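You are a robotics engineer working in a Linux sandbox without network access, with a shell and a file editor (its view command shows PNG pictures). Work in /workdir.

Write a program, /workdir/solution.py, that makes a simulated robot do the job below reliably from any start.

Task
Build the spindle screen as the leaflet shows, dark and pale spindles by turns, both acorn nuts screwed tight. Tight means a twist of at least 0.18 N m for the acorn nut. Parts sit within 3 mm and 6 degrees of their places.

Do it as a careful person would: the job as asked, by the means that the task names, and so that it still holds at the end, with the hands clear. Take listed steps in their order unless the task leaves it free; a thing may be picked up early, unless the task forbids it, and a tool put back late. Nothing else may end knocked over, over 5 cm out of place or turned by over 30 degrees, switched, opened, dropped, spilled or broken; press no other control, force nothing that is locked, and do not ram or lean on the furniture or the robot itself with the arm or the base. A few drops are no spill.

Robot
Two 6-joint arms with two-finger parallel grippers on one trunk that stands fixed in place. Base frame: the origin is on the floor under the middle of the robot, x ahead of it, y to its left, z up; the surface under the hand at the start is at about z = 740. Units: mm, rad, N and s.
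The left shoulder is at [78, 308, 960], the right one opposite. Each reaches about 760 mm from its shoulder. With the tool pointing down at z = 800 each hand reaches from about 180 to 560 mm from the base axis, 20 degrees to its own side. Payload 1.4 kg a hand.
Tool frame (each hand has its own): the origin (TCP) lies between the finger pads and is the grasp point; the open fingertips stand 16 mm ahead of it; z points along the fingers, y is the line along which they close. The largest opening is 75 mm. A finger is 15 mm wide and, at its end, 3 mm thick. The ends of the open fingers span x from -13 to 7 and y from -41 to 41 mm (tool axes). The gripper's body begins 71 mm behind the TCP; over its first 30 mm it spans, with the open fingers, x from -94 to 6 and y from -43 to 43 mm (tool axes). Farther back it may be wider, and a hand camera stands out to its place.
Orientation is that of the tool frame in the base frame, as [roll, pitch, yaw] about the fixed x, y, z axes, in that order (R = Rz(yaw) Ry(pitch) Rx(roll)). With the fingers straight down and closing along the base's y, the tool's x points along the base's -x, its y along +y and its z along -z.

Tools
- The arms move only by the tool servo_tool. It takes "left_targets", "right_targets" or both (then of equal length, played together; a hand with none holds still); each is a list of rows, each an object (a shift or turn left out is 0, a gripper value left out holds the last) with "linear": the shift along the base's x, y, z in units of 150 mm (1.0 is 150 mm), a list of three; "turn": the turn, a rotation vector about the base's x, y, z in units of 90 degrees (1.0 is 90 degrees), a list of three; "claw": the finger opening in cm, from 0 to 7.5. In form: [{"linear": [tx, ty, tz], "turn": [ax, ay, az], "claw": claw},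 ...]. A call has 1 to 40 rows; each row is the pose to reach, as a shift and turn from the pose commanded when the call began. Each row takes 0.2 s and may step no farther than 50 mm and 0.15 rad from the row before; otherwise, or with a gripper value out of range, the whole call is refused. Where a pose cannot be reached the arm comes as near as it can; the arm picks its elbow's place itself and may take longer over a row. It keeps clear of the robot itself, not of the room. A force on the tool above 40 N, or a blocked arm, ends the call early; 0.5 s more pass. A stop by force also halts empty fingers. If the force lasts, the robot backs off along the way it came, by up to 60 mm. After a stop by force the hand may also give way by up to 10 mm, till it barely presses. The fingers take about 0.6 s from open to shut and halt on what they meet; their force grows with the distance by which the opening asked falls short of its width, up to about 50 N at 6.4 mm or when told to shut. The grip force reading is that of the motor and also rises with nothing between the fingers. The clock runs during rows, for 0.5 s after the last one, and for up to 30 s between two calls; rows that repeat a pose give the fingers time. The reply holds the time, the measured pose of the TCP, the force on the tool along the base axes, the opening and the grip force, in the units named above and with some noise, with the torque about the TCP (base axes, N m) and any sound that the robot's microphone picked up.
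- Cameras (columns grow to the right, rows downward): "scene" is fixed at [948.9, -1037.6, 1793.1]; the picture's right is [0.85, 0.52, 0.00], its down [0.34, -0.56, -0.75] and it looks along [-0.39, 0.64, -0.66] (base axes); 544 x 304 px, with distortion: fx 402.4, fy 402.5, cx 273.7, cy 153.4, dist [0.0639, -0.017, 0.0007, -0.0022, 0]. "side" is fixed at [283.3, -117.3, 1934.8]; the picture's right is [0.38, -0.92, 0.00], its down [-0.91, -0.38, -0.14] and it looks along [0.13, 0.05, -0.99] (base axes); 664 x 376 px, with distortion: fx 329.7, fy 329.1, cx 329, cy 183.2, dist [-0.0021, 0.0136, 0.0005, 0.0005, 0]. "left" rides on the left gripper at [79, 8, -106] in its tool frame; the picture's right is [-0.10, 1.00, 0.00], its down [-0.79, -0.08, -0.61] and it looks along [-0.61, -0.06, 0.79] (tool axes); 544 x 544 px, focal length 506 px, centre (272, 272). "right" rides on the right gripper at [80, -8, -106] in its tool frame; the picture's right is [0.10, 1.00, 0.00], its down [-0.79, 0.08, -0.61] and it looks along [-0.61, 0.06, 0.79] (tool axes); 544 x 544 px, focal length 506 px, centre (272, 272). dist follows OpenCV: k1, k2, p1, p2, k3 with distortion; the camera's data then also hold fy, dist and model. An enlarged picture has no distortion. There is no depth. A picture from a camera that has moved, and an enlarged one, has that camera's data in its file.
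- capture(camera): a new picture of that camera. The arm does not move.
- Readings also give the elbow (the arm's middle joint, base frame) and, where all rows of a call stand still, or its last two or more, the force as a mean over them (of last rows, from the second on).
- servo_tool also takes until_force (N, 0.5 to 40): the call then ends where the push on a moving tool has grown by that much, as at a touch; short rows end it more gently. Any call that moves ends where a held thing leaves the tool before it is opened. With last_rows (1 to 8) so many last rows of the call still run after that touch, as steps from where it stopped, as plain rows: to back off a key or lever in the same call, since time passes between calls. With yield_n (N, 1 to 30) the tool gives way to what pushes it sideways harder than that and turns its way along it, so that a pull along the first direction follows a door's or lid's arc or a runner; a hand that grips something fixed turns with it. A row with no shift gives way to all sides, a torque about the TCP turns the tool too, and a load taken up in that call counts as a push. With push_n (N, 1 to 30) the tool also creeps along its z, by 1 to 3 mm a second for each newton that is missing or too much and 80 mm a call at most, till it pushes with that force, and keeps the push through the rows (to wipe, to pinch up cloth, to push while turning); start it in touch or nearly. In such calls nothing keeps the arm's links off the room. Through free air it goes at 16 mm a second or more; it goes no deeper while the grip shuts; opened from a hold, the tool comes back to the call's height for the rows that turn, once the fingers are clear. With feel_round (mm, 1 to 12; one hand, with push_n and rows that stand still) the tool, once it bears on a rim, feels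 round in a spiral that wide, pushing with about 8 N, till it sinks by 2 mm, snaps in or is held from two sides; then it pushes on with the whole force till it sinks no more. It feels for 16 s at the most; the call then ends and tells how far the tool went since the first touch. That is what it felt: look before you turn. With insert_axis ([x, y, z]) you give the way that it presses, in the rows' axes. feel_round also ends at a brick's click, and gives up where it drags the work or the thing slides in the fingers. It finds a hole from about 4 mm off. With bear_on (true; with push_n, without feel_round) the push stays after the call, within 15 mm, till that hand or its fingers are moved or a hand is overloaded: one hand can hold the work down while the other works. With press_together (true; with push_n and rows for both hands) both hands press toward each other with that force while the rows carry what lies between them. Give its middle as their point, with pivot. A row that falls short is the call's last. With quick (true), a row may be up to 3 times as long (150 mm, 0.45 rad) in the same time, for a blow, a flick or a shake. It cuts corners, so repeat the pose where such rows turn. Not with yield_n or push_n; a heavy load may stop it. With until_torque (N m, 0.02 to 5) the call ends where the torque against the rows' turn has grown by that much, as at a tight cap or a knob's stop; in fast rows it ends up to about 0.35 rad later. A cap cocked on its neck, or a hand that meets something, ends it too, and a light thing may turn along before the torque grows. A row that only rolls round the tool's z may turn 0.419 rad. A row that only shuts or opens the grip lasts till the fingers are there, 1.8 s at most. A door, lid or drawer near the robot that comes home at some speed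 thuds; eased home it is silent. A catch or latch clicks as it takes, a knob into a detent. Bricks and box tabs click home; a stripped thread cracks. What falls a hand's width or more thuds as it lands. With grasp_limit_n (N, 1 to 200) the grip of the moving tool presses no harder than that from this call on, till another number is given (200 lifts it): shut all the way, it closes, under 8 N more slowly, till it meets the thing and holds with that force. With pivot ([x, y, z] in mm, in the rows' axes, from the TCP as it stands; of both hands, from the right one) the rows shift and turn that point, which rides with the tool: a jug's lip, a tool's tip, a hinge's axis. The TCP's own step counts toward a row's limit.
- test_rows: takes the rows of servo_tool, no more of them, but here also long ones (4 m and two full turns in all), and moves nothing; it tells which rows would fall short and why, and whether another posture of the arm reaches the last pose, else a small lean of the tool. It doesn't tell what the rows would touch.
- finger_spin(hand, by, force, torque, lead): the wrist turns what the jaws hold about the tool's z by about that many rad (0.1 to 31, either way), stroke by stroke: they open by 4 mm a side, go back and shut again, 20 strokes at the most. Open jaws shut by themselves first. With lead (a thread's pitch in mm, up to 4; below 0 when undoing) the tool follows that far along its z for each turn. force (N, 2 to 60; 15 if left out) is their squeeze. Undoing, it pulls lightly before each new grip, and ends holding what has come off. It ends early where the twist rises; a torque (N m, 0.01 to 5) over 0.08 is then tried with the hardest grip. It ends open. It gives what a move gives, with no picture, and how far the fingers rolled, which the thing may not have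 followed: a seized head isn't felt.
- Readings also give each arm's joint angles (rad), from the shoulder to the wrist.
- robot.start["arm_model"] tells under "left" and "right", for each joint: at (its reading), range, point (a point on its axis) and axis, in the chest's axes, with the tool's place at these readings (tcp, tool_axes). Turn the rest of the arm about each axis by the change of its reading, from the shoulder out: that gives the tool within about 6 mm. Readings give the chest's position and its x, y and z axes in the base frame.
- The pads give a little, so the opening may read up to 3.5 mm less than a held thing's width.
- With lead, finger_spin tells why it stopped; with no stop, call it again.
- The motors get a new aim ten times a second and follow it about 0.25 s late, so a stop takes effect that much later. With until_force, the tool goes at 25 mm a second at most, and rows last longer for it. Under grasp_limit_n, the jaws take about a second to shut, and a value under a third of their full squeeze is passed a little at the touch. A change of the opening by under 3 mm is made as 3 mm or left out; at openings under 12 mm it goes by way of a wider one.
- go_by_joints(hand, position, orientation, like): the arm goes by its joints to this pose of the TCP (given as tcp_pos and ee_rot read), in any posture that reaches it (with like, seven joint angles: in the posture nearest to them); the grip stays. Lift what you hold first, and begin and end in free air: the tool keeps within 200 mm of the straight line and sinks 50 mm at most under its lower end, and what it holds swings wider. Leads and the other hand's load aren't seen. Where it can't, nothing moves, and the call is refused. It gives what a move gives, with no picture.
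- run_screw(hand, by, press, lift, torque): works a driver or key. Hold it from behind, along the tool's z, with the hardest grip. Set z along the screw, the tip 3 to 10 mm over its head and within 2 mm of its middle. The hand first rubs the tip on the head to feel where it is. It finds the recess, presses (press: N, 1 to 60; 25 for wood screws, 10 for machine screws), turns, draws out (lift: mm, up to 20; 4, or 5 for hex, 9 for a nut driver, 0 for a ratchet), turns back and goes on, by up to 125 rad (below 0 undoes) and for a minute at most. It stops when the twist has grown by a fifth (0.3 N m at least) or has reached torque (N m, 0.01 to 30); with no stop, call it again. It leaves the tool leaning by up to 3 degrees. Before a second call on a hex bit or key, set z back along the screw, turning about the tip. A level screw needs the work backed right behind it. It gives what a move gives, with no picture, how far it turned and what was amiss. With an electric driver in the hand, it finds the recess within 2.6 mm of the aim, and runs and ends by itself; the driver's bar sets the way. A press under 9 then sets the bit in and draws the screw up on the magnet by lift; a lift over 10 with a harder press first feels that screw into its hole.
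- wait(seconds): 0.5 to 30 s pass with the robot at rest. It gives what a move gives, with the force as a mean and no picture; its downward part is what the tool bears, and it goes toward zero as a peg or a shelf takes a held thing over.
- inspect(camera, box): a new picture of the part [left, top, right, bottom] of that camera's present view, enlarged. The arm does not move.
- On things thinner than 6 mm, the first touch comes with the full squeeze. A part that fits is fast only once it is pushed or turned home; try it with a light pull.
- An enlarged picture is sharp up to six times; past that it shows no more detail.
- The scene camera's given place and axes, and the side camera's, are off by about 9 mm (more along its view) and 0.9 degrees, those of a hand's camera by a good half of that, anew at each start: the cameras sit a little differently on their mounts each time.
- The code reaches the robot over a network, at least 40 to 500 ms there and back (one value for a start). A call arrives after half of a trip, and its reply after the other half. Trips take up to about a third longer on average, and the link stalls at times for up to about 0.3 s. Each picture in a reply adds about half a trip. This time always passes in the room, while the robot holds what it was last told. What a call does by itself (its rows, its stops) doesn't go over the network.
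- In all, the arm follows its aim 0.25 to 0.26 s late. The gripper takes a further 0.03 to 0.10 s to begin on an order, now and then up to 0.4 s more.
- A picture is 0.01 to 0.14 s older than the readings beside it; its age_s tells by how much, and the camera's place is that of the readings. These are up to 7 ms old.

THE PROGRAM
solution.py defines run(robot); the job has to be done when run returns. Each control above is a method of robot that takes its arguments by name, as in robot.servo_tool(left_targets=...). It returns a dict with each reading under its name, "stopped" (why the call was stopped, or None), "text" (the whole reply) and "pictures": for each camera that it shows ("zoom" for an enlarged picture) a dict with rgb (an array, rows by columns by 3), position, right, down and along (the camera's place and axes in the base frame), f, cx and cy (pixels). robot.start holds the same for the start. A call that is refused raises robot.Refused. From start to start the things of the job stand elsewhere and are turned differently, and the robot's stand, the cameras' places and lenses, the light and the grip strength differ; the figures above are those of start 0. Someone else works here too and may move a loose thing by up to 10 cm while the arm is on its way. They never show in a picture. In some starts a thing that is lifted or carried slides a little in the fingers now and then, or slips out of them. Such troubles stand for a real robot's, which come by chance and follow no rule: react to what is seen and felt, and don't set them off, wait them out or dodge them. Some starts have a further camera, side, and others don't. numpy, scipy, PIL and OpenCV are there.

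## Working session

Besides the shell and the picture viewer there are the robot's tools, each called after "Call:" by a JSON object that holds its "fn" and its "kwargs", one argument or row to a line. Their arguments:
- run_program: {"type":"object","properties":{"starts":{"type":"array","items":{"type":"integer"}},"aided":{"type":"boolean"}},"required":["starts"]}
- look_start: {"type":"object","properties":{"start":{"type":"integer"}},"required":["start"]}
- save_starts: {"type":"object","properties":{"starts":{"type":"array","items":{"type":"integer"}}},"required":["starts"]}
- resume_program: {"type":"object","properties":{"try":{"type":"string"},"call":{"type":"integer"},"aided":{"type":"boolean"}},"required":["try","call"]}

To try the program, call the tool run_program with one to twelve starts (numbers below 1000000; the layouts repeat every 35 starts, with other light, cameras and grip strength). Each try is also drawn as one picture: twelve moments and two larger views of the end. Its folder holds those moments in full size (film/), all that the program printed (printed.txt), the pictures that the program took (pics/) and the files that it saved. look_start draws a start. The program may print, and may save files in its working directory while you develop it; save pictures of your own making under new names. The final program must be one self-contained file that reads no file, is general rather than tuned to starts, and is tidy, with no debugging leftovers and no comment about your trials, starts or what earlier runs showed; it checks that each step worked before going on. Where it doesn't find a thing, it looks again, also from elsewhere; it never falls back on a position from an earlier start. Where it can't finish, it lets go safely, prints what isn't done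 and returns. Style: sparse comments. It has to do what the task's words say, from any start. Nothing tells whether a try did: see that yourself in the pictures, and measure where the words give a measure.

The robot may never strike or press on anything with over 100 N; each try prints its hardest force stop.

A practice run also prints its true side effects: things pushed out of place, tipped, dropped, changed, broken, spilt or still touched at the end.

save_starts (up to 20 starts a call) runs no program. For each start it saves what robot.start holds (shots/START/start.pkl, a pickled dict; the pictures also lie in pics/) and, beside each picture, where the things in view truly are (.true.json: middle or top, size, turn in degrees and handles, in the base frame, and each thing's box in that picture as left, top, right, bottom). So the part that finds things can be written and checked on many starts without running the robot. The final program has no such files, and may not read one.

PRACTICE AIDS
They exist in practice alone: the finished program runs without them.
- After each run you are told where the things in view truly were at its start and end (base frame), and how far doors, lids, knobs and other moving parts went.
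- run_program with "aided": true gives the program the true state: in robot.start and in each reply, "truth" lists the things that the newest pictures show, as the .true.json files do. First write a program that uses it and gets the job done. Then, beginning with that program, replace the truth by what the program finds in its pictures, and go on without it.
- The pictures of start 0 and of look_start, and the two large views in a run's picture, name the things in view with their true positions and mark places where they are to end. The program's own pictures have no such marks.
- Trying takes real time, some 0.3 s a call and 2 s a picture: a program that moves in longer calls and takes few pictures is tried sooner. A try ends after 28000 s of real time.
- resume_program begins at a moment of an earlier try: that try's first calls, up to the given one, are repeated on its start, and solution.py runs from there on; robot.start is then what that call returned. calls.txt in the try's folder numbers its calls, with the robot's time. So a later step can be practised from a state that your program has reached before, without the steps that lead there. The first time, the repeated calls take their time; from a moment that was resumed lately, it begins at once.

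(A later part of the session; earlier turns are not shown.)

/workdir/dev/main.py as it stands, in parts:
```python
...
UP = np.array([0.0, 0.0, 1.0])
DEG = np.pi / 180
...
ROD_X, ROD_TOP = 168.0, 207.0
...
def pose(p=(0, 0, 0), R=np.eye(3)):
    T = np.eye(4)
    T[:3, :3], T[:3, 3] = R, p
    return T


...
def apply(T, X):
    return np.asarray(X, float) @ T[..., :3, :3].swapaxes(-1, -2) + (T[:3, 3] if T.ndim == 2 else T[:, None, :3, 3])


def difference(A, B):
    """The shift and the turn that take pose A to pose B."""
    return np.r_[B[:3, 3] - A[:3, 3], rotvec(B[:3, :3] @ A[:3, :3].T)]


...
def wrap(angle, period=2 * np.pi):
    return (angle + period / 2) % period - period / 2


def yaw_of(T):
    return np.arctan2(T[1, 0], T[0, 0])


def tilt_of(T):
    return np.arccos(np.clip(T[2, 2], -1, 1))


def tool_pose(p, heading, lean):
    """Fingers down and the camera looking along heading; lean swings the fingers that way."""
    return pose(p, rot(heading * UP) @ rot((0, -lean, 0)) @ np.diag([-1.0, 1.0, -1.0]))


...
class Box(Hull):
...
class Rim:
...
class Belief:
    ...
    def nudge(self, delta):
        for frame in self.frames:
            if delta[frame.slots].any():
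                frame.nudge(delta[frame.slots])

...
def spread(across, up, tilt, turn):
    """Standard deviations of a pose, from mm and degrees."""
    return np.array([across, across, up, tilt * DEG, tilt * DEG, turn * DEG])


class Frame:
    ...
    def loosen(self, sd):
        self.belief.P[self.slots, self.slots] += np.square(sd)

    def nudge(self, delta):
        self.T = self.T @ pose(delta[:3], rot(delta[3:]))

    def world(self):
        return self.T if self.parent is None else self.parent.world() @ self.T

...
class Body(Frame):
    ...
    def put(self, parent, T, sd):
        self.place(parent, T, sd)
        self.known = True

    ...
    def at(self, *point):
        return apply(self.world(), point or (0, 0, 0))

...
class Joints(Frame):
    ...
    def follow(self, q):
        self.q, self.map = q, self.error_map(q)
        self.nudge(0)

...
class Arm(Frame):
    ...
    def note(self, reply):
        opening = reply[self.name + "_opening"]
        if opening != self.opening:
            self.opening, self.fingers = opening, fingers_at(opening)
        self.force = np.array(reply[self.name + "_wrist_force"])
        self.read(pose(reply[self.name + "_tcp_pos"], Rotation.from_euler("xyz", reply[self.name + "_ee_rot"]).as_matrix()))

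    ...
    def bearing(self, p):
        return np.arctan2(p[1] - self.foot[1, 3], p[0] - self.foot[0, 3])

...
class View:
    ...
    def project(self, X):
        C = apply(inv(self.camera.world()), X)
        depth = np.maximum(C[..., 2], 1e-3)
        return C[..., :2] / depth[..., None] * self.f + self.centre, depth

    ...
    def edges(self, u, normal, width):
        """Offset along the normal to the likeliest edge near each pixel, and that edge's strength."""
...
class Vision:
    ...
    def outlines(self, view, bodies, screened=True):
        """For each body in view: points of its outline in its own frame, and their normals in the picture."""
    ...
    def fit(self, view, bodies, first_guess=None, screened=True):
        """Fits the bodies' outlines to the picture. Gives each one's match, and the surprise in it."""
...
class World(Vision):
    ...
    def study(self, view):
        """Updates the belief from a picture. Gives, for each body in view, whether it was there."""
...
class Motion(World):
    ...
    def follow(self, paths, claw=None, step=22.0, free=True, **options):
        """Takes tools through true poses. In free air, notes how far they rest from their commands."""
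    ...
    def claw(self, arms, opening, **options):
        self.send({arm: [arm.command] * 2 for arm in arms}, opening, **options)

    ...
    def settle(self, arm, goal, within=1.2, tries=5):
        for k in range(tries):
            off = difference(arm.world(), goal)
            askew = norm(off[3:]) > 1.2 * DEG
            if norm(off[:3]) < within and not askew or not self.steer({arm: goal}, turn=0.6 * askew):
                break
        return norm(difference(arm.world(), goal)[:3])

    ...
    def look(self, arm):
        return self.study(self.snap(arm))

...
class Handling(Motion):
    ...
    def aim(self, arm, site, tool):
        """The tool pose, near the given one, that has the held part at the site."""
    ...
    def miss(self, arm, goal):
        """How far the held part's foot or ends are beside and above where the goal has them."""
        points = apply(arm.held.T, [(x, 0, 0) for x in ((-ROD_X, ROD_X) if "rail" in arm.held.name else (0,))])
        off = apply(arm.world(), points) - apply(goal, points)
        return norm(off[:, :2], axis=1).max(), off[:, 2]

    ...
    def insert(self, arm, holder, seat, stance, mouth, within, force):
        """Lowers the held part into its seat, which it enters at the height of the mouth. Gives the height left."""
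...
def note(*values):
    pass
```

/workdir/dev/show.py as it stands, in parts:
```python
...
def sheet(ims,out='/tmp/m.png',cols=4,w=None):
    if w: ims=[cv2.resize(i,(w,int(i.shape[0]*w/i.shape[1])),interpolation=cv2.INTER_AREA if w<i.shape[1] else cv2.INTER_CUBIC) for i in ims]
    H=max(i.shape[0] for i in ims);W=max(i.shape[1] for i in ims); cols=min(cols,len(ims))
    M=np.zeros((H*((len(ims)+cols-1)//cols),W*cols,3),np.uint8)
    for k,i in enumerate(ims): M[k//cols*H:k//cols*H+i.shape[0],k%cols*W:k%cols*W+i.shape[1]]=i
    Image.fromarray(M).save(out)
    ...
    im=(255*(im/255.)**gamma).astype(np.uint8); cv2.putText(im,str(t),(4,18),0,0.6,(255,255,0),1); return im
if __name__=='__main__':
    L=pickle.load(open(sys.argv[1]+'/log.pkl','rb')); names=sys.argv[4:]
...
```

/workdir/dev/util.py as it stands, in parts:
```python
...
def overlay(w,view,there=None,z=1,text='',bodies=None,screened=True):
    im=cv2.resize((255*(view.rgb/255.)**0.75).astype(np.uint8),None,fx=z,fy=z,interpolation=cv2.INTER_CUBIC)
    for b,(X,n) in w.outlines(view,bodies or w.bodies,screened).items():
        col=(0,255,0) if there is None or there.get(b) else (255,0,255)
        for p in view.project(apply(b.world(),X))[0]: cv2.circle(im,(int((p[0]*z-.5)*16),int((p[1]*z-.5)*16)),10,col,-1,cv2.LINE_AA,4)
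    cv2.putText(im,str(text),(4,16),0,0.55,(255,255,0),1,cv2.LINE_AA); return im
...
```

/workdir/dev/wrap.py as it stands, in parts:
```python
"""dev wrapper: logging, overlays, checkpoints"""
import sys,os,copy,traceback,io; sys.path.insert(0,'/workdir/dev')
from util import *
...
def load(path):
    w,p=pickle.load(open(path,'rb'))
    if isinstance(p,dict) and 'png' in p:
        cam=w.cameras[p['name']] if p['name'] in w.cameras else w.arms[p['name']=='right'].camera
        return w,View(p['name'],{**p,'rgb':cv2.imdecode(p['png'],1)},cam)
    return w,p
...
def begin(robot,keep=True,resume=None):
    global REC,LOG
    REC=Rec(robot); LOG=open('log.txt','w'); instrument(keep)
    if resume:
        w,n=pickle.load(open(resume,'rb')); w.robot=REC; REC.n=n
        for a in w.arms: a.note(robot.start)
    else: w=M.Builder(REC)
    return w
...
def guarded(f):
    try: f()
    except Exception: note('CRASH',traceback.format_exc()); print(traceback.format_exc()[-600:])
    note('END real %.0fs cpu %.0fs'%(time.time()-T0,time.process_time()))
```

View /tmp/m.png

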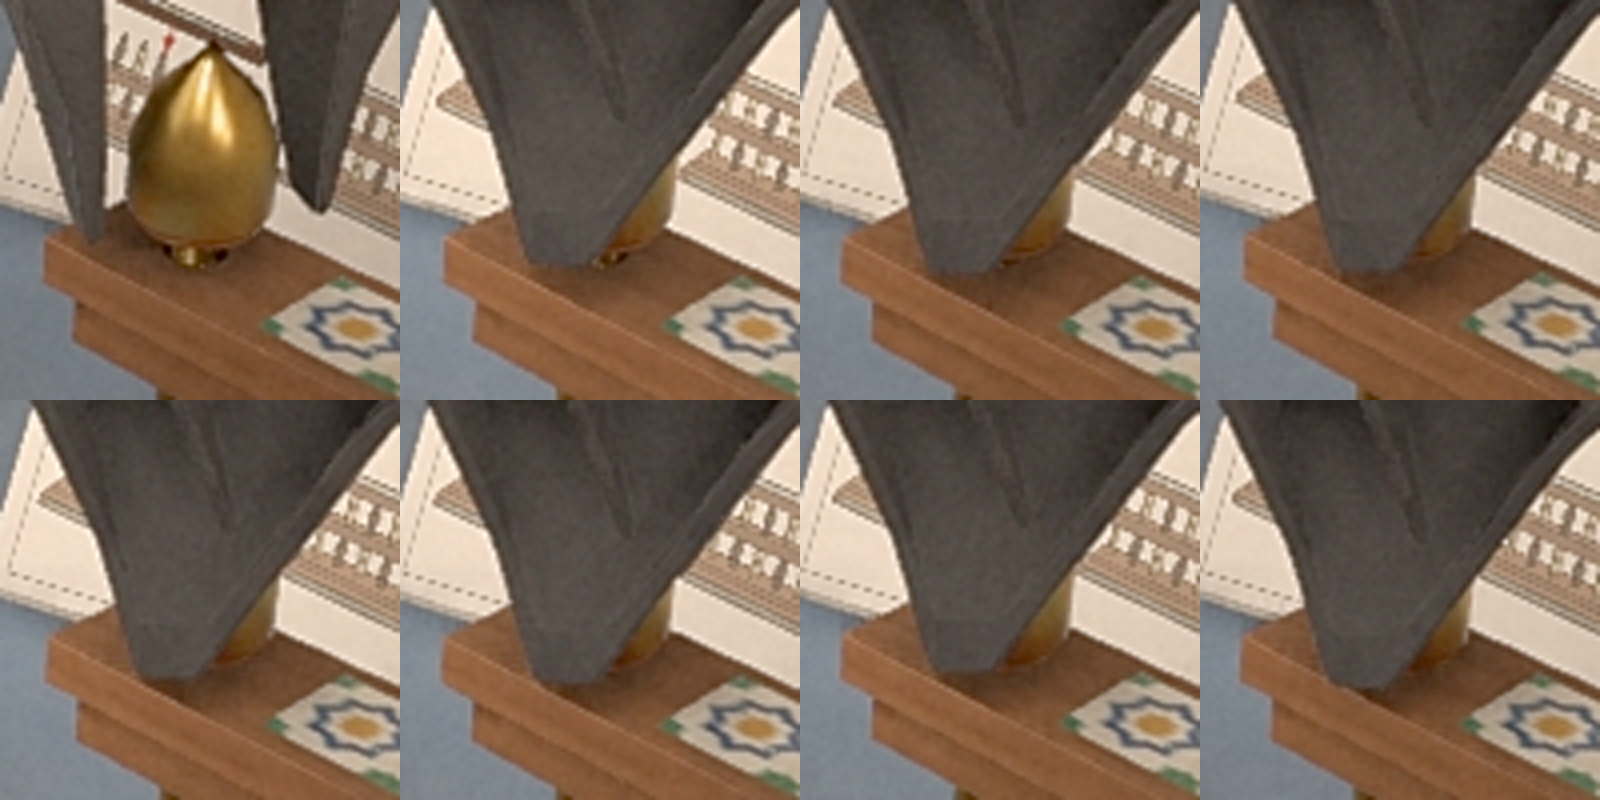

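```bash
cd /workdir; cat > solution.py <<'E'
import sys; sys.path.insert(0,'/workdir/dev')
from wrap import *
import main as M
def run(robot):
    w=begin(robot,resume='/workdir/runs/017_start41/ck_nut.pkl')
    def job():
        arm=w.arms[0]; hl=w.arms[1]; nut=arm.held; x=max((-168,168),key=lambda x:w.plinth.at(x,0,0)[1])
        r=[]; old=w.call
        def call(*aa,**kk):
            rr=old(*aa,**kk); r.append(rr); return rr
        seat=pose((x,0,ROD_TOP)); goal=w.aim(arm,w.plinth.world()@seat,arm.world())
        idle=arm.force[2]
        for _ in range(14):
            w.nudge(arm,-2.5*UP); note('push',*w.miss(arm,goal),arm.force)
            if arm.force[2]-idle>5: break
        w.nudge(arm,2*UP)
        def rel():
            nut.loosen(spread(0.2,2,0.2,0)); th=w.look(hl); note('   nut',th.get(nut),(inv(w.plinth.world())@nut.world())[:3,3].round(2).tolist(),np.degrees(tilt_of(nut.world())))
        w.claw([arm],40); arm.held=None; nut.put(w.plinth,pose((x,0,201)),spread(0.2,1,0.2,0)); rel()
        def G(h,lean=0): return tool_pose(np.r_[w.plinth.at(x,0,0)[:2],nut.at()[2]+21],h,lean)
        b=arm.bearing(nut.at()); lean=10*DEG
        head=lambda: b+wrap(yaw_of(arm.world())+np.pi-b)
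        w.follow({arm:[G(head(),lean)]})
        hi,lo=b+90*DEG,b-90*DEG
        def turn(a,c,**k):
            w.call=call
            ok=w.follow({arm:[G(h,lean) for h in np.linspace(a,c,int(abs(a-c)/0.11)+2)[1:]]},step=26,free=False,**k); del w.call
            note('turn',ok,np.degrees(head()-b),np.degrees(c-b),arm.force,r[-1]['left_moment'],r[-1]['left_gripper_force'],arm.opening,difference(G(c,lean),arm.world()))
            return ok
        for k in range(16):
            turn(head(),b); rel(); turn(b,hi); w.settle(arm,G(hi,lean))
            w.claw([arm],0,grasp_limit_n=15)
            ok=turn(hi,b+45*DEG,until_torque=0.12) and turn(b+45*DEG,b,until_torque=0.12) and turn(b,b-45*DEG,until_torque=0.12) and turn(b-45*DEG,lo,until_torque=0.12)
            w.claw([arm],40)
            if not ok: break
        for grip in (8,15,25,200):
            turn(head(),b); rel(); turn(b,hi); w.settle(arm,G(hi,lean)); w.claw([arm],0,grasp_limit_n=grip); note('GRIP',grip)
            for a in np.arange(0,60,5)*DEG: turn(hi-a,hi-a-5*DEG)
            w.claw([arm],40)
        turn(head(),b); rel()
    guarded(job)
E
```

```text
(no output)
```

Call:
{"fn": "resume_program", "kwargs": {
  "try": "017_start41",
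  "call": 570
}}

```text
start 41: the program ran to its end; ended at 1499 s after 265 calls; force stops 0; side effects: none; picture: runs/019_start41/film.png
truly, at the start (base frame, mm): screen plinth middle [425.0, 3.0, 843.0], turned 85.0 degrees; bobbin spindle middle [439.0, -278.0, 789.0], turned -102.0 degrees; ball spindle middle [326.0, 369.0, 789.0], turned -65.0 degrees; bobbin spindle middle [429.0, -327.0, 789.0], turned -102.0 degrees; ball spindle middle [304.0, 415.0, 789.0], turned -65.0 degrees; ball spindle middle [347.0, 324.0, 789.0], turned -65.0 degrees; bobbin spindle middle [418.0, -375.0, 789.0], turned -102.0 degrees; ball spindle middle [368.0, 279.0, 789.0], turned -65.0 degrees; bobbin spindle middle [408.0, -424.0, 789.0], turned -102.0 degrees; ball spindle middle [365.0, 415.0, 789.0], turned -65.0 degrees; ball spindle middle [386.0, 370.0, 789.0], turned -65.0 degrees; bobbin spindle middle [477.0, -363.0, 789.0], turned -102.0 degrees; ball spindle middle [407.0, 325.0, 789.0], turned -65.0 degrees; bobbin spindle middle [467.0, -411.0, 789.0], turned -102.0 degrees; pierced rail middle [301.0, -116.0, 751.0], turned -88.0 degrees; inlaid rail middle [223.0, 93.0, 751.0], turned -87.0 degrees
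truly, at the end (base frame, mm): screen plinth middle [426.0, 5.0, 843.0], turned 84.0 degrees; bobbin spindle middle [426.0, 4.0, 803.0], turned -37.0 degrees; ball spindle middle [434.0, 88.0, 883.0], turned -81.0 degrees; bobbin spindle middle [423.0, -38.0, 883.0], turned -65.0 degrees; ball spindle middle [430.0, 46.0, 803.0], turned -125.0 degrees; ball spindle middle [422.0, -37.0, 803.0], turned -126.0 degrees; bobbin spindle middle [418.0, -79.0, 803.0], turned -95.0 degrees; ball spindle middle [414.0, -121.0, 803.0], turned -156.0 degrees; bobbin spindle middle [430.0, 46.0, 883.0], turned -34.0 degrees; ball spindle middle [438.0, 130.0, 803.0], turned -126.0 degrees; ball spindle middle [418.0, -80.0, 883.0], turned -155.0 degrees; bobbin spindle middle [434.0, 88.0, 803.0], turned -21.0 degrees; ball spindle middle [426.0, 4.0, 883.0], turned -81.0 degrees; bobbin spindle middle [413.0, -121.0, 883.0], turned -50.0 degrees; pierced rail middle [426.0, 4.0, 843.0], turned -96.0 degrees; inlaid rail middle [425.0, 6.0, 938.0], turned -96.0 degrees
```

```bash
cd /workdir; grep -E "nut True|nut False" runs/019_start41/log.txt | awk '{printf "%s ", $7}'; echo; grep -v "  pic" runs/019_start41/log.txt | cut -c1-200 | tail -92
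```

```text
200.97] 200.84] 200.19] 199.7] 199.11] 198.45] 197.84] 197.13] 196.62] 195.98] 195.63] 194.94] 194.39] 193.65] 192.54] 192.06] 191.62] 192.08] 192.31] 191.86] 191.63] 191.14] 
[715 1303s]    nut True [168.18, -0.2, 193.65] 0.80
[716 1308s] turn True 89.94 90.00 [ 3.7 -1.5  0.3] [-0.07, -0.04, -0.04] 0.00 39.70 [3.2 0.4 0.1] [ 0.1 -0.7 -0.2]
[720 1316s] turn True 46.90 45.00 [ 5.8 -3.4  1.3] [0.12, 0.13, 0.11] 14.90 25.70 [ 0.5  0.9 -0.4] [ 0.2 -0.2  1.9]
[721 1318s] turn True 1.71 0.00 [ 0.7 -1.3  0.7] [-0.07, -0.08, 0.08] 15.00 25.70 [ 0.2  0.6 -0.5] [ 0.3 -0.2  1.8]
[722 1321s] turn True -43.30 -45.00 [ 5.3 -2.6  2.6] [0.08, 0.2, 0.13] 15.10 25.70 [ 0.6  0.7 -1. ] [ 0.2 -0.6  1.8]
[723 1323s] turn True -88.37 -90.00 [ 5.4 -3.7  1.8] [0.13, 0.2, 0.08] 14.70 25.70 [ 1.3  1.5 -1.2] [ 0.2 -0.7  1.7]
[725 1328s] turn True -0.48 0.00 [ 1.6 -1.1  2.4] [-0.01, 0.09, -0.08] 0.00 39.70 [-0.1  1.3  0.9] [ 0.4 -0.5 -0.4]
[726 1328s]    nut True [168.22, -0.16, 192.54] 0.92
[727 1332s] turn True 89.82 90.00 [ 5.3 -2.3  2. ] [-0.08, -0.01, -0.04] 0.00 39.70 [ 3.1  0.8 -0.8] [ 0.1 -0.7 -0.3]
[731 1341s] turn True 46.84 45.00 [ 1.7 -0.7 -0.5] [0.01, 0.01, 0.13] 14.40 25.70 [ 1.1  0.9 -0.7] [ 0.2 -0.3  1.8]
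[732 1343s] turn True 1.93 0.00 [ 0.4 -0.5 -0.4] [-0.06, 0.02, 0.09] 14.40 25.70 [ 1.1  0.4 -1. ] [ 0.  -0.5  2. ]
[733 1346s] turn True -43.35 -45.00 [-2.   0.4  0. ] [-0.08, -0.14, 0.09] 14.20 25.70 [ 1.   0.6 -1.3] [ 0.1 -0.6  1.8]
[734 1348s] turn True -88.35 -90.00 [-1.9  0.2  0.7] [-0.12, -0.13, 0.07] 14.50 25.70 [ 1.4  1.2 -1.4] [-0.1 -0.7  1.8]
[736 1354s] turn True -0.42 0.00 [ 2.5 -1.4  1.3] [-0.02, 0.08, -0.06] 0.00 39.70 [-0.3  2.2 -1. ] [ 0.4 -0.4 -0.3]
[737 1354s]    nut True [168.34, -0.06, 192.06] 1.02
[738 1358s] turn True 89.82 90.00 [ 1.1 -0.2 -1.4] [-0.09, -0.07, -0.05] 0.10 39.70 [ 2.6  0.1 -1.3] [ 0.1 -0.7 -0.3]
[742 1366s] turn True 46.55 45.00 [-7.7  1.9  0.4] [-0.02, -0.08, 0.09] 15.20 25.90 [ 0.8  0.5 -0.8] [ 0.2 -0.3  1.6]
[743 1369s] turn True 1.99 0.00 [ 2.  -0.7  0.5] [-0.06, 0.02, 0.12] 14.30 25.70 [ 0.3  0.3 -0.6] [ 0.1 -0.4  2. ]
[744 1371s] turn True -43.23 -45.00 [-0.5  0.1  0. ] [-0.03, 0.0, 0.08] 15.20 25.70 [ 1.   0.9 -0.7] [-0.1 -0.6  1.9]
[745 1374s] turn True -88.17 -90.00 [ 2.7 -1.4 -0.1] [-0.05, -0.07, 0.1] 14.10 25.70 [ 1.1  0.6 -0.9] [-0.1 -0.8  2. ]
[747 1379s] turn True -0.54 0.00 [-6.4  1.7 -0.7] [-0.04, 0.05, -0.06] 0.00 39.70 [1.  1.7 0.9] [ 0.2 -0.7 -0.5]
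[748 1379s]    nut True [168.45, 0.03, 191.62] 1.09
[749 1383s] turn True 89.95 90.00 [ 4.1 -1.   0.8] [-0.05, -0.01, -0.05] 0.10 39.70 [ 2.6  0.3 -1.1] [ 0.  -0.7 -0.2]
[752 1391s] !! servo_tool stopped in row 9 (left hand): the torque grew by the amount asked; the commanded pose is now the measured one ["left joints allow a turn about the tool's z of: [2.793, -1.047
[752 1391s] turn False 48.03 45.00 [-0.7  0.4 -0.7] [-0.06, 0.0, -0.07] 15.50 25.90 [ 0.5  0.2 -1.1] [ 0.3 -0.3  3. ]
[754 1394s] turn True 2.72 0.00 [ 4.  -2.5  1.6] [0.08, 0.04, 0.09] 0.20 40.00 [-0.   3.1  1. ] [ 0.9 -0.5  2.9]
[755 1394s]    nut True [168.56, 0.1, 192.08] 0.93
[756 1399s] turn True 91.31 90.00 [-1.5  1.1 -1.9] [-0.07, -0.01, -0.07] 0.10 40.00 [1.7 0.6 1. ] [ 0.2 -0.7  1.2]
[759 1404s] GRIP 8
[760 1405s] turn True 88.20 85.00 [ 3.9 -2.9  0.5] [-0.02, 0.06, 0.14] 7.30 26.50 [1.3 1.2 0.7] [ 0.2 -0.5  3.1]
[761 1406s] turn True 83.41 80.00 [ 4.4 -1.7  0.1] [-0.01, 0.07, 0.12] 8.00 26.70 [1.6 1.6 0.4] [ 0.3 -0.7  3.3]
[762 1407s] turn True 78.33 75.00 [ 2.7 -1.8  0.5] [0.07, 0.05, 0.16] 8.20 26.70 [1.9 1.9 0.6] [ 0.5 -0.9  3.2]
[763 1408s] turn True 73.15 70.00 [ 3.4 -2.6  0.2] [0.05, 0.0, 0.13] 7.50 26.50 [2.4 2.8 0.8] [ 0.5 -1.   3.1]
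[764 1409s] turn True 68.26 65.00 [ 3.7 -1.1  2.1] [0.05, 0.03, 0.07] 6.20 26.20 [3.3 3.6 0.7] [ 0.6 -1.2  3.2]
[765 1410s] turn True 63.41 60.00 [-2.7  1.4 -3.9] [0.03, 0.0, 0.09] 5.20 26.20 [3.4 2.6 0.9] [ 0.5 -1.2  3.3]
[766 1412s] turn True 58.43 55.00 [-3.2  0.6  0. ] [0.04, 0.02, 0.09] 4.20 25.90 [3.8 2.3 1.2] [ 0.5 -1.3  3.3]
[767 1413s] turn True 53.34 50.00 [ 5.2 -1.5  2.7] [0.05, 0.03, 0.1] 3.60 25.90 [4.8 2.4 1.2] [ 0.3 -1.7  3.2]
[768 1414s] turn True 48.56 45.00 [-2.9  0.4  0.1] [0.06, 0.0, 0.14] 4.10 25.70 [4.9 2.4 1.4] [ 0.4 -1.6  3.5]
[769 1415s] turn True 43.67 40.00 [-4.3  1.9 -3.5] [0.04, -0.02, 0.15] 6.00 25.90 [5.2 2.  1.8] [ 0.4 -1.7  3.6]
[770 1416s] turn True 38.75 35.00 [-4.4 -0.1 -4.6] [0.04, 0.0, 0.17] 7.10 26.20 [5.4 1.7 1.8] [ 0.2 -1.7  3.7]
[771 1417s] turn True 33.24 30.00 [ 2.3 -0.5  1.1] [0.08, 0.01, 0.05] 6.50 25.90 [6.2 1.4 2.1] [ 0.2 -1.9  3.2]
[773 1420s] turn True 2.55 0.00 [-4.6  0.9 -1.7] [0.0, -0.01, 0.08] 0.00 39.70 [0.7 4.5 2. ] [ 0.9 -0.8  2.8]
[774 1420s]    nut True [168.61, 0.13, 192.31] 0.86
[775 1425s] turn True 91.28 90.00 [ 4.4 -2.   1.6] [-0.06, -0.02, -0.01] 0.20 39.70 [3.  0.5 1.9] [-0.1 -0.8  1.1]
[779 1430s] GRIP 15
[780 1431s] turn True 88.62 85.00 [-1.8 -0.3 -3.3] [0.01, -0.01, 0.19] 15.10 25.90 [ 1.2  0.8 -0. ] [ 0.1 -0.4  3.6]
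[781 1432s] turn True 83.62 80.00 [ 4.7 -2.9  0.4] [0.05, 0.09, 0.2] 15.40 25.90 [1.3 1.  0. ] [ 0.  -0.4  3.6]
[782 1434s] turn True 78.61 75.00 [ 1.5 -2.  -0.3] [-0.01, 0.11, 0.19] 15.00 25.90 [ 0.9  0.3 -0.2] [ 0.1 -0.3  3.6]
[783 1435s] turn True 73.57 70.00 [ 3.8 -2.3 -0.1] [0.06, 0.08, 0.21] 15.40 25.90 [ 0.9  0.7 -0.1] [ 0.  -0.3  3.5]
[784 1436s] turn True 68.42 65.00 [ 3.9 -2.3 -0.5] [0.07, 0.13, 0.17] 15.00 25.90 [ 0.8  0.8 -0.2] [-0.1 -0.3  3.4]
[785 1437s] turn True 63.44 60.00 [ 6.  -3.7  0.6] [0.12, 0.11, 0.19] 15.20 25.90 [ 0.8  1.3 -0.1] [-0.1 -0.5  3.4]
[786 1438s] turn True 58.53 55.00 [ 6.6 -3.7 -0.5] [0.17, 0.12, 0.15] 15.50 25.90 [0.9 1.2 0.3] [-0.  -0.4  3.5]
[787 1439s] turn True 53.55 50.00 [ 5.2 -2.2  0.2] [0.06, 0.08, 0.17] 15.60 25.90 [0.9 1.1 0.3] [ 0.2 -0.3  3.6]
[788 1440s] turn True 48.66 45.00 [ 0.6 -2.2 -5.6] [0.07, 0.03, 0.22] 15.20 25.90 [0.9 1.4 0.2] [ 0.1 -0.4  3.6]
[789 1441s] turn True 43.89 40.00 [-0.4 -0.7 -5.1] [0.03, 0.03, 0.21] 15.60 25.90 [ 0.9  1.3 -0. ] [-0.1 -0.4  3.9]
[790 1442s] turn True 38.83 35.00 [ 4.7 -3.1  0.1] [0.1, -0.06, 0.21] 15.80 25.90 [1.  1.4 0.3] [ 0.2 -0.4  3.8]
[791 1443s] turn True 34.02 30.00 [ 7.1 -3.1  0.7] [0.06, 0.09, 0.21] 15.40 25.90 [1.1 1.4 0. ] [-0.  -0.4  4. ]
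[793 1447s] turn True 2.83 0.00 [ 2.8 -2.3  1.2] [0.05, 0.04, 0.05] 0.00 40.00 [1.1 3.9 2.3] [ 0.7 -0.8  3. ]
[794 1447s]    nut True [168.59, 0.13, 191.86] 0.71
[795 1451s] turn True 91.25 90.00 [-1.7  0.6 -1.8] [-0.05, -0.02, -0.01] 0.10 40.00 [1.6 0.9 0.7] [ 0.2 -0.5  1.2]
[799 1456s] GRIP 25
[800 1457s] turn True 88.78 85.00 [ 7.1 -2.7  1.7] [0.05, 0.36, 0.18] 22.40 25.70 [1.  1.3 0.9] [ 0.1 -0.7  3.7]
[801 1458s] turn True 83.77 80.00 [ 3.9 -2.7  0.7] [0.06, 0.17, 0.25] 22.30 25.70 [1.  1.1 0.6] [ 0.1 -0.8  3.7]
[802 1460s] turn True 79.01 75.00 [-1.3 -0.6 -1. ] [-0.06, -0.09, 0.2] 22.60 25.70 [1.3 1.6 0.6] [ 0.  -0.7  3.9]
[803 1461s] turn True 73.95 70.00 [-0.5 -1.3  0.3] [-0.04, -0.05, 0.21] 22.10 25.70 [1.2 1.3 0.7] [ 0.  -0.8  3.8]
[804 1462s] turn True 68.91 65.00 [-5.7  0.2 -1.3] [-0.07, -0.07, 0.2] 22.40 25.70 [1.3 1.4 0.7] [ 0.  -0.7  3.8]
[805 1463s] turn True 63.98 60.00 [ 1.7 -1.3 -0.1] [-0.04, -0.06, 0.22] 22.00 25.70 [1.6 0.6 0.6] [ 0.  -0.8  3.9]
[806 1464s] turn True 59.02 55.00 [-1.1 -1.3 -3.5] [-0.05, 0.02, 0.25] 22.50 25.70 [1.7 0.6 0.6] [-0.  -0.7  3.9]
[807 1465s] turn True 53.94 50.00 [-4.  -1.2 -0.2] [-0.02, -0.04, 0.27] 22.30 25.70 [1.7 0.6 0.5] [-0.1 -0.7  3.9]
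[808 1466s] turn True 49.28 45.00 [ 3.4 -3.2 -0.3] [0.06, 0.04, 0.25] 22.10 25.70 [2.2 0.8 0.6] [-0.2 -0.8  4.2]
[809 1467s] turn True 44.28 40.00 [ 2.2 -2.4 -0.5] [0.04, 0.05, 0.25] 22.40 25.70 [2.2 1.  0.6] [-0.3 -0.8  4.2]
[810 1468s] turn True 39.17 35.00 [ 3.6 -2.7 -0.8] [0.04, 0.06, 0.29] 22.10 25.70 [2.2 0.9 0.9] [-0.3 -0.7  4.1]
[811 1469s] turn True 34.29 30.00 [ 3.5 -2.2 -0.4] [-0.05, 0.09, 0.24] 21.60 25.70 [2.  0.4 0.8] [-0.4 -0.8  4.2]
[813 1473s] turn True 2.72 0.00 [ 3.  -0.7  1.9] [0.1, 0.02, 0.02] 0.10 39.70 [1.1 3.8 2.1] [ 0.7 -0.8  2.9]
[814 1473s]    nut True [168.57, 0.07, 191.63] 0.74
[815 1477s] turn True 91.19 90.00 [-2.8  0.6 -2.9] [-0.04, 0.02, -0.05] 0.10 39.70 [1.6 1.4 3. ] [ 0.2 -0.9  1.1]
[820 1483s] GRIP 200
[821 1484s] turn True 88.84 85.00 [ 6.7 -2.6  2.3] [0.01, 0.34, 0.18] 55.90 25.10 [2.3 1.6 0.6] [ 0.1 -0.7  3.7]
[822 1485s] turn True 83.76 80.00 [ 1.3 -1.9 -0.7] [0.06, 0.21, 0.24] 56.70 24.80 [2.3 1.5 0.6] [ 0.2 -0.8  3.6]
[823 1486s] turn True 79.10 75.00 [ 4.1 -1.4 -0.4] [0.06, 0.25, 0.24] 55.90 24.80 [1.9 1.  0.6] [ 0.2 -0.8  4. ]
[824 1487s] turn True 73.75 70.00 [ 3.8 -2.7 -0.8] [0.01, 0.19, 0.2] 56.20 24.80 [1.9 0.8 0.5] [ 0.3 -0.9  3.6]
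[825 1488s] turn True 69.06 65.00 [-6.1  0.9 -3.7] [-0.03, -0.06, 0.25] 56.10 24.80 [2.2 0.8 0.5] [ 0.2 -0.9  4. ]
[826 1489s] turn True 64.24 60.00 [ 4.1 -1.7 -0.6] [0.0, 0.07, 0.25] 56.10 24.80 [2.1 0.6 0.7] [ 0.2 -0.9  4.2]
[827 1490s] turn True 59.40 55.00 [-1.5 -0.5 -2.2] [0.0, 0.06, 0.35] 55.70 24.80 [2.2 0.8 0.6] [ 0.1 -0.9  4.3]
[828 1491s] turn True 54.27 50.00 [ 5.8 -3.7  2.9] [0.18, 0.29, 0.33] 55.80 24.80 [2.3 1.1 0.4] [-0.1 -0.9  4.2]
[829 1492s] turn True 49.42 45.00 [ 5.6 -2.6  0.5] [0.15, 0.15, 0.35] 56.30 24.80 [2.3 0.9 0.6] [-0.  -1.   4.3]
[830 1494s] turn True 46.01 40.00 [ 4.9 -2.8  1.4] [0.09, 0.06, 0.56] 56.00 24.80 [2.7 0.8 0.5] [-0.2 -1.1  5.9]
[831 1494s] turn True 41.98 35.00 [-5.5  1.2 -4.4] [0.05, 0.0, 0.71] 56.00 25.10 [3.3 0.4 0.3] [-0.3 -1.2  6.9]
[832 1496s] turn True 36.41 30.00 [ 0.8 -1.4  0.6] [0.13, 0.09, 0.61] 56.00 25.40 [4.  0.6 0.4] [-0.3 -1.3  6.3]
[834 1499s] turn True 2.61 0.00 [-1.4  0.2 -1. ] [0.01, 0.01, 0.05] 0.00 40.20 [0.8 4.2 2. ] [ 0.9 -0.8  2.8]
[835 1499s]    nut True [168.53, 0.06, 191.14] 0.72
[835 1499s] END real 1154s cpu 9s
```

```bash
cd /workdir
ls runs/019_start41/ov | tail -2; python - <<'E'
import sys; sys.path.insert(0,'dev')
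from wrap import *
ims=[]
for n in (1,8,16,22):
    w,v=load('runs/019_start41/ov/%03d.pkl'%n); th=w.study(v)
    u=v.project(w.plinth.at(168,0,208)[None])[0][0].astype(int)
    big=overlay(w,v,th,z=4)
    c=(255*(v.rgb[max(u[1]-50,0):u[1]+50,u[0]-50:u[0]+50]/255.)**0.7).astype(np.uint8)[::-1,::-1]
    ims.append(cv2.resize(c,(400,400),interpolation=cv2.INTER_CUBIC)); ims.append(np.ascontiguousarray(big[4*u[1]-200:4*u[1]+200,4*u[0]-200:4*u[0]+200][::-1,::-1]))
sheet(ims[::2]+ims[1::2],cols=4,w=400)
E
```

```text
022.jpg
022.pkl
```

View /tmp/m.png

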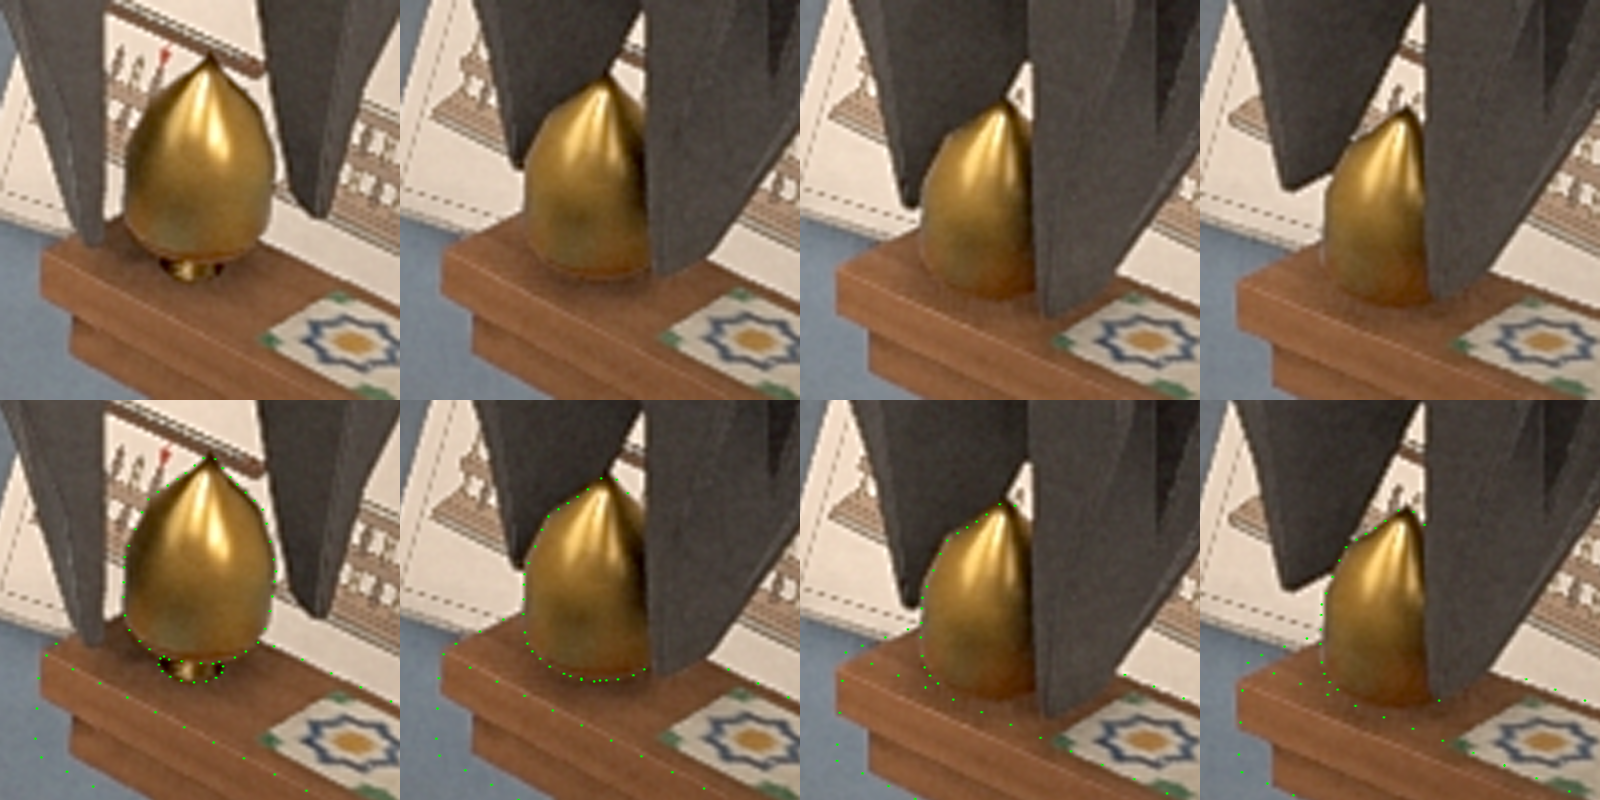

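```bash
cd /workdir; python - <<'E'
import sys,cv2; sys.path.insert(0,'dev')
from show import sheet
L=[('017_start41',n) for n in (110,111,112,113,114,116,117)]+[('017_start17',126)]
sheet([cv2.imread('runs/%s/ov/%03d.jpg'%l)[...,::-1] for l in L],cols=4,w=450)
E
grep -h "in hand" runs/017_start41/log.txt | grep doubt | cut -c1-70 | tr '\n' '|'; echo;  grep -h "in hand" runs/017_start6/log.txt | grep doubt | cut -c1-70 | tr '\n' '|'
```

```text
[41 109s] in hand [-0.1 -0.   0. ] [-0.1 -0.1 -0. ] doubt 0.43|[71 162s] in hand [ 0. -0.  0.] [0. 0. 0.] doubt 0.35|[99 207s] in hand [-0.1 -0.1  0. ] [ 0.1 -0.1 -0.1] doubt 0.34|[127 255s] in hand [ 0.   0.1 -0. ] [-0.1 -0.   0. ] doubt 0.31|[158 314s] in hand [-0.2 -0.   0.1] [ 0.  -0.2 -0. ] doubt 0.27|[185 358s] in hand [-0.3 -0.1 -0.3] [ 0.1 -0.1 -0.1] doubt 0.32|[214 406s] in hand [-0.1 -0.  -0. ] [ 0.  -0.1  0. ] doubt 0.32|[254 485s] in hand [-0.3 -0.2  0.4] [ 0.5 -0.2 -0.2] doubt 0.28|[298 556s] in hand [-0.   0.2 -0. ] [-0.2 -0.   0. ] doubt 0.48|[326 598s] in hand [-0.1 -0.4  0. ] [ 0.4 -0.2 -0.4] doubt 0.47|[353 640s] in hand [-0.2 -0.   0.1] [ 0.  -0.2 -0. ] doubt 0.40|[359 646s] in hand [-0.  -0.   0.1] [0.  0.1 0. ] doubt 0.35|[389 691s] in hand [0. 0. 0.] [-0.  -0.1  0. ] doubt 0.33|[422 753s] in hand [-0.3 -0.  -0.1] [-0. -0.  0.] doubt 0.31|[429 760s] in hand [-0.  -0.  -0.1] [ 0. -0. -0.] doubt 0.29|[458 806s] in hand [ 0.  0. -0.] [-0.  0. -0.] doubt 0.26|[487 851s] in hand [-0.1 -0.   0. ] [ 0.  -0.1  0. ] doubt 0.26|[522 920s] in hand [ 1.8 -1.9 -0.7] [-1.4  1.6  4.5] doubt 1.86|[531 931s] in hand [-2.4  1.6 -1.2] [-5.7  0.   4.7] doubt 1.64|[566 985s] in hand [-0.2 -0.   0.3] [ 0.1  0.7 -0. ] doubt 0.32|
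[41 106s] in hand [ 0. -0. -0.] [-0.   0.  -0.1] doubt 0.43|[48 112s] in hand [ 0. -0. -0.] [-0. -0. -0.] doubt 0.38|[77 162s] in hand [ 0.  -0.   0.1] [-0.   0.1  0. ] doubt 0.42|[106 204s] in hand [-0.1 -0.1  0. ] [ 0.1 -0.2 -0. ] doubt 0.37|[135 249s] in hand [0.  0.1 0. ] [-0.1  0.1  0. ] doubt 0.33|[168 305s] in hand [-0.  -0.1  0. ] [ 0.1  0.  -0.1] doubt 0.33|[195 348s] in hand [ 0.  -0.   0.1] [ 0. -0. -0.] doubt 0.36|[224 393s] in hand [-0.1 -0.1  0.1] [ 0.2 -0.1 -0.1] doubt 0.34|[264 471s] in hand [-0.3 -0.2  0.4] [ 0.2 -0.2  0.1] doubt 0.33|[308 538s] in hand [-0.1  0.1 -0. ] [-0.1 -0.   0. ] doubt 0.52|[336 577s] in hand [-0.2 -0.1  0.2] [ 0.  -0.2 -0. ] doubt 0.48|[366 620s] in hand [-0.2  0.   0.1] [-0. -0.  0.] doubt 0.42|[394 660s] in hand [0.1 0.  0.1] [0.  0.1 0. ] doubt 0.34|[430 719s] in hand [ 0.1 -0.1 -0. ] [ 0.1  0.  -0.1] doubt 0.37|[457 760s] in hand [ 0. -0. -0.] [ 0.  0. -0.] doubt 0.31|[485 801s] in hand [-0.  0.  0.] [-0.1 -0.   0. ] doubt 0.35|[523 871s] in hand [ 3.9 -0.3 -2.1] [-3.4  0.9  5.8] doubt 1.89|[532 880s] in hand [-1.8 -4.5  2. ] [ 4.5 -0.1 -4.6] doubt 1.84|[541 889s] in hand [ 0. -0. -0.] [-0.2  0.3  0.1] doubt 0.64|[574 938s] in hand [-1.8 -0.7  1.4] [-1.3  1.4  0.2] doubt 0.76|
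```

View /tmp/m.png

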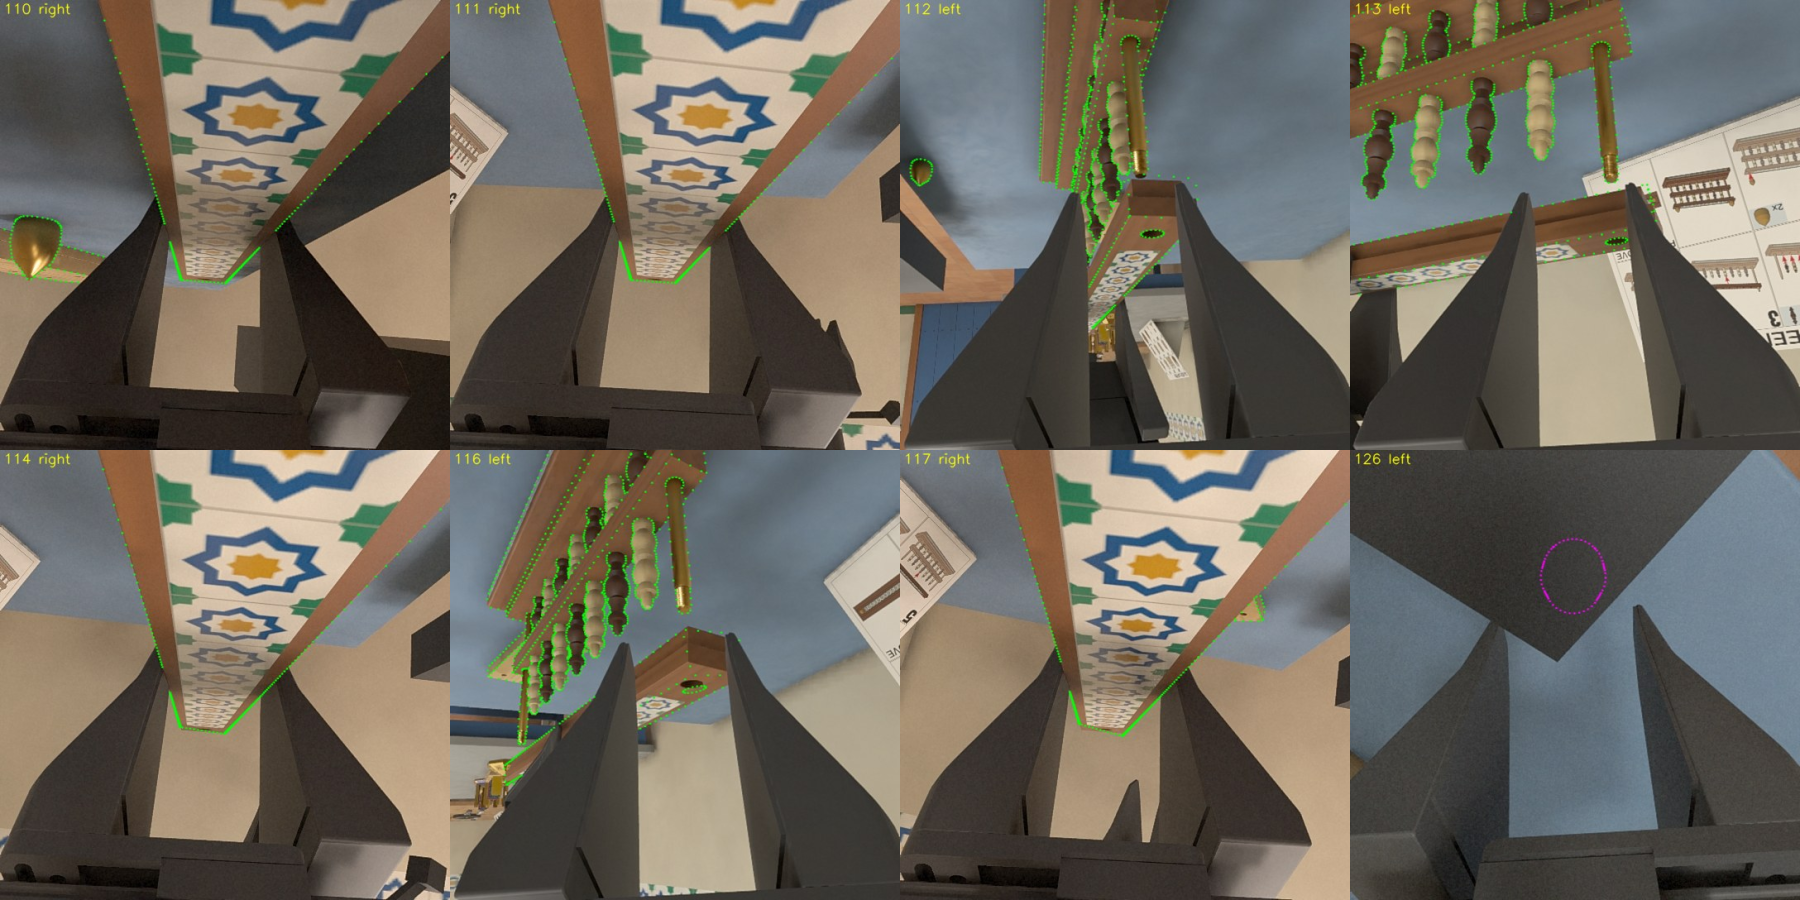

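```bash
cd /workdir; cat > /tmp/f1.py <<'E'
import sys; sys.path.insert(0,'/workdir/dev')
from wrap import *
L=[('017_start41',112),('017_start41',113),('017_start41',116),('017_start6',117),('019_start41',1),('017_start41',125),('017_start17',123),('017_start17',122)]
def setrail(w,h,l,wd,H=22,L=190,W=17):
    r=w.inlaid; r.solids=[Box((-L,-W,h),(L,W,H)),Box((-l,-wd,0),(l,wd,h))]; r.rims=[Rim((x,0,H),5.9) for x in(-168,168)]
def score(p,show=False):
    out=[];ims=[]
    for run,n in L:
        w,v=load('/workdir/runs/%s/ov/%03d.pkl'%(run,n)); setrail(w,*p)
        w.inlaid.loosen(spread(2,2,2,1))
        m,s=w.fit(v,w.bodies); m,s=w.fit(v,w.bodies)
        if w.inlaid not in m: continue
        X,N=w.outlines(v,[w.inlaid])[w.inlaid]; u,d=v.project(apply(w.inlaid.world(),X))
        off,st=v.edges(u,N,np.full(len(u),2.0)); out.append(np.mean(np.exp(-off**2/0.7)*np.clip(st/0.015-0.4,0,1)))
        if show: ims.append(overlay(w,v,None,z=1.5)[::-1,::-1].copy())
    if show: sheet(ims[:6],cols=3,w=640)
    return np.round(out,2),round(np.mean(out),3)
if __name__=='__main__':
  for p in [(h,185,13) for h in (10,12,13,14,15,16)]+[(14,184,13),(14,186,13),(14,185,12),(14,185,14)]: print(p,*score(p))
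  score((14,185,13),True)
E
python /tmp/f1.py
```

```text
(10, 185, 13) [0.72 0.81 0.69 0.74 0.68 0.73 0.87 0.68] 0.74
(12, 185, 13) [0.77 0.73 0.69 0.72 0.77 0.75 0.87 0.95] 0.781
(13, 185, 13) [0.75 0.81 0.75 0.85 0.87 0.91 0.87 0.74] 0.818
(14, 185, 13) [0.72 0.7  0.62 0.69 0.68 0.73 0.87 0.66] 0.709
(15, 185, 13) [0.74 0.71 0.7  0.71 0.69 0.73 0.87 0.66] 0.727
(16, 185, 13) [0.74 0.69 0.72 0.76 0.71 0.77 0.87 0.65] 0.739
(14, 184, 13) [0.72 0.68 0.58 0.67 0.68 0.72 0.87 0.66] 0.696
(14, 186, 13) [0.69 0.65 0.58 0.68 0.68 0.71 0.87 0.66] 0.691
(14, 185, 12) [0.47 0.56 0.68 0.68 0.74 0.78 0.87 0.66] 0.68
(14, 185, 14) [0.6  0.69 0.6  0.68 0.57 0.59 0.87 0.66] 0.657
```

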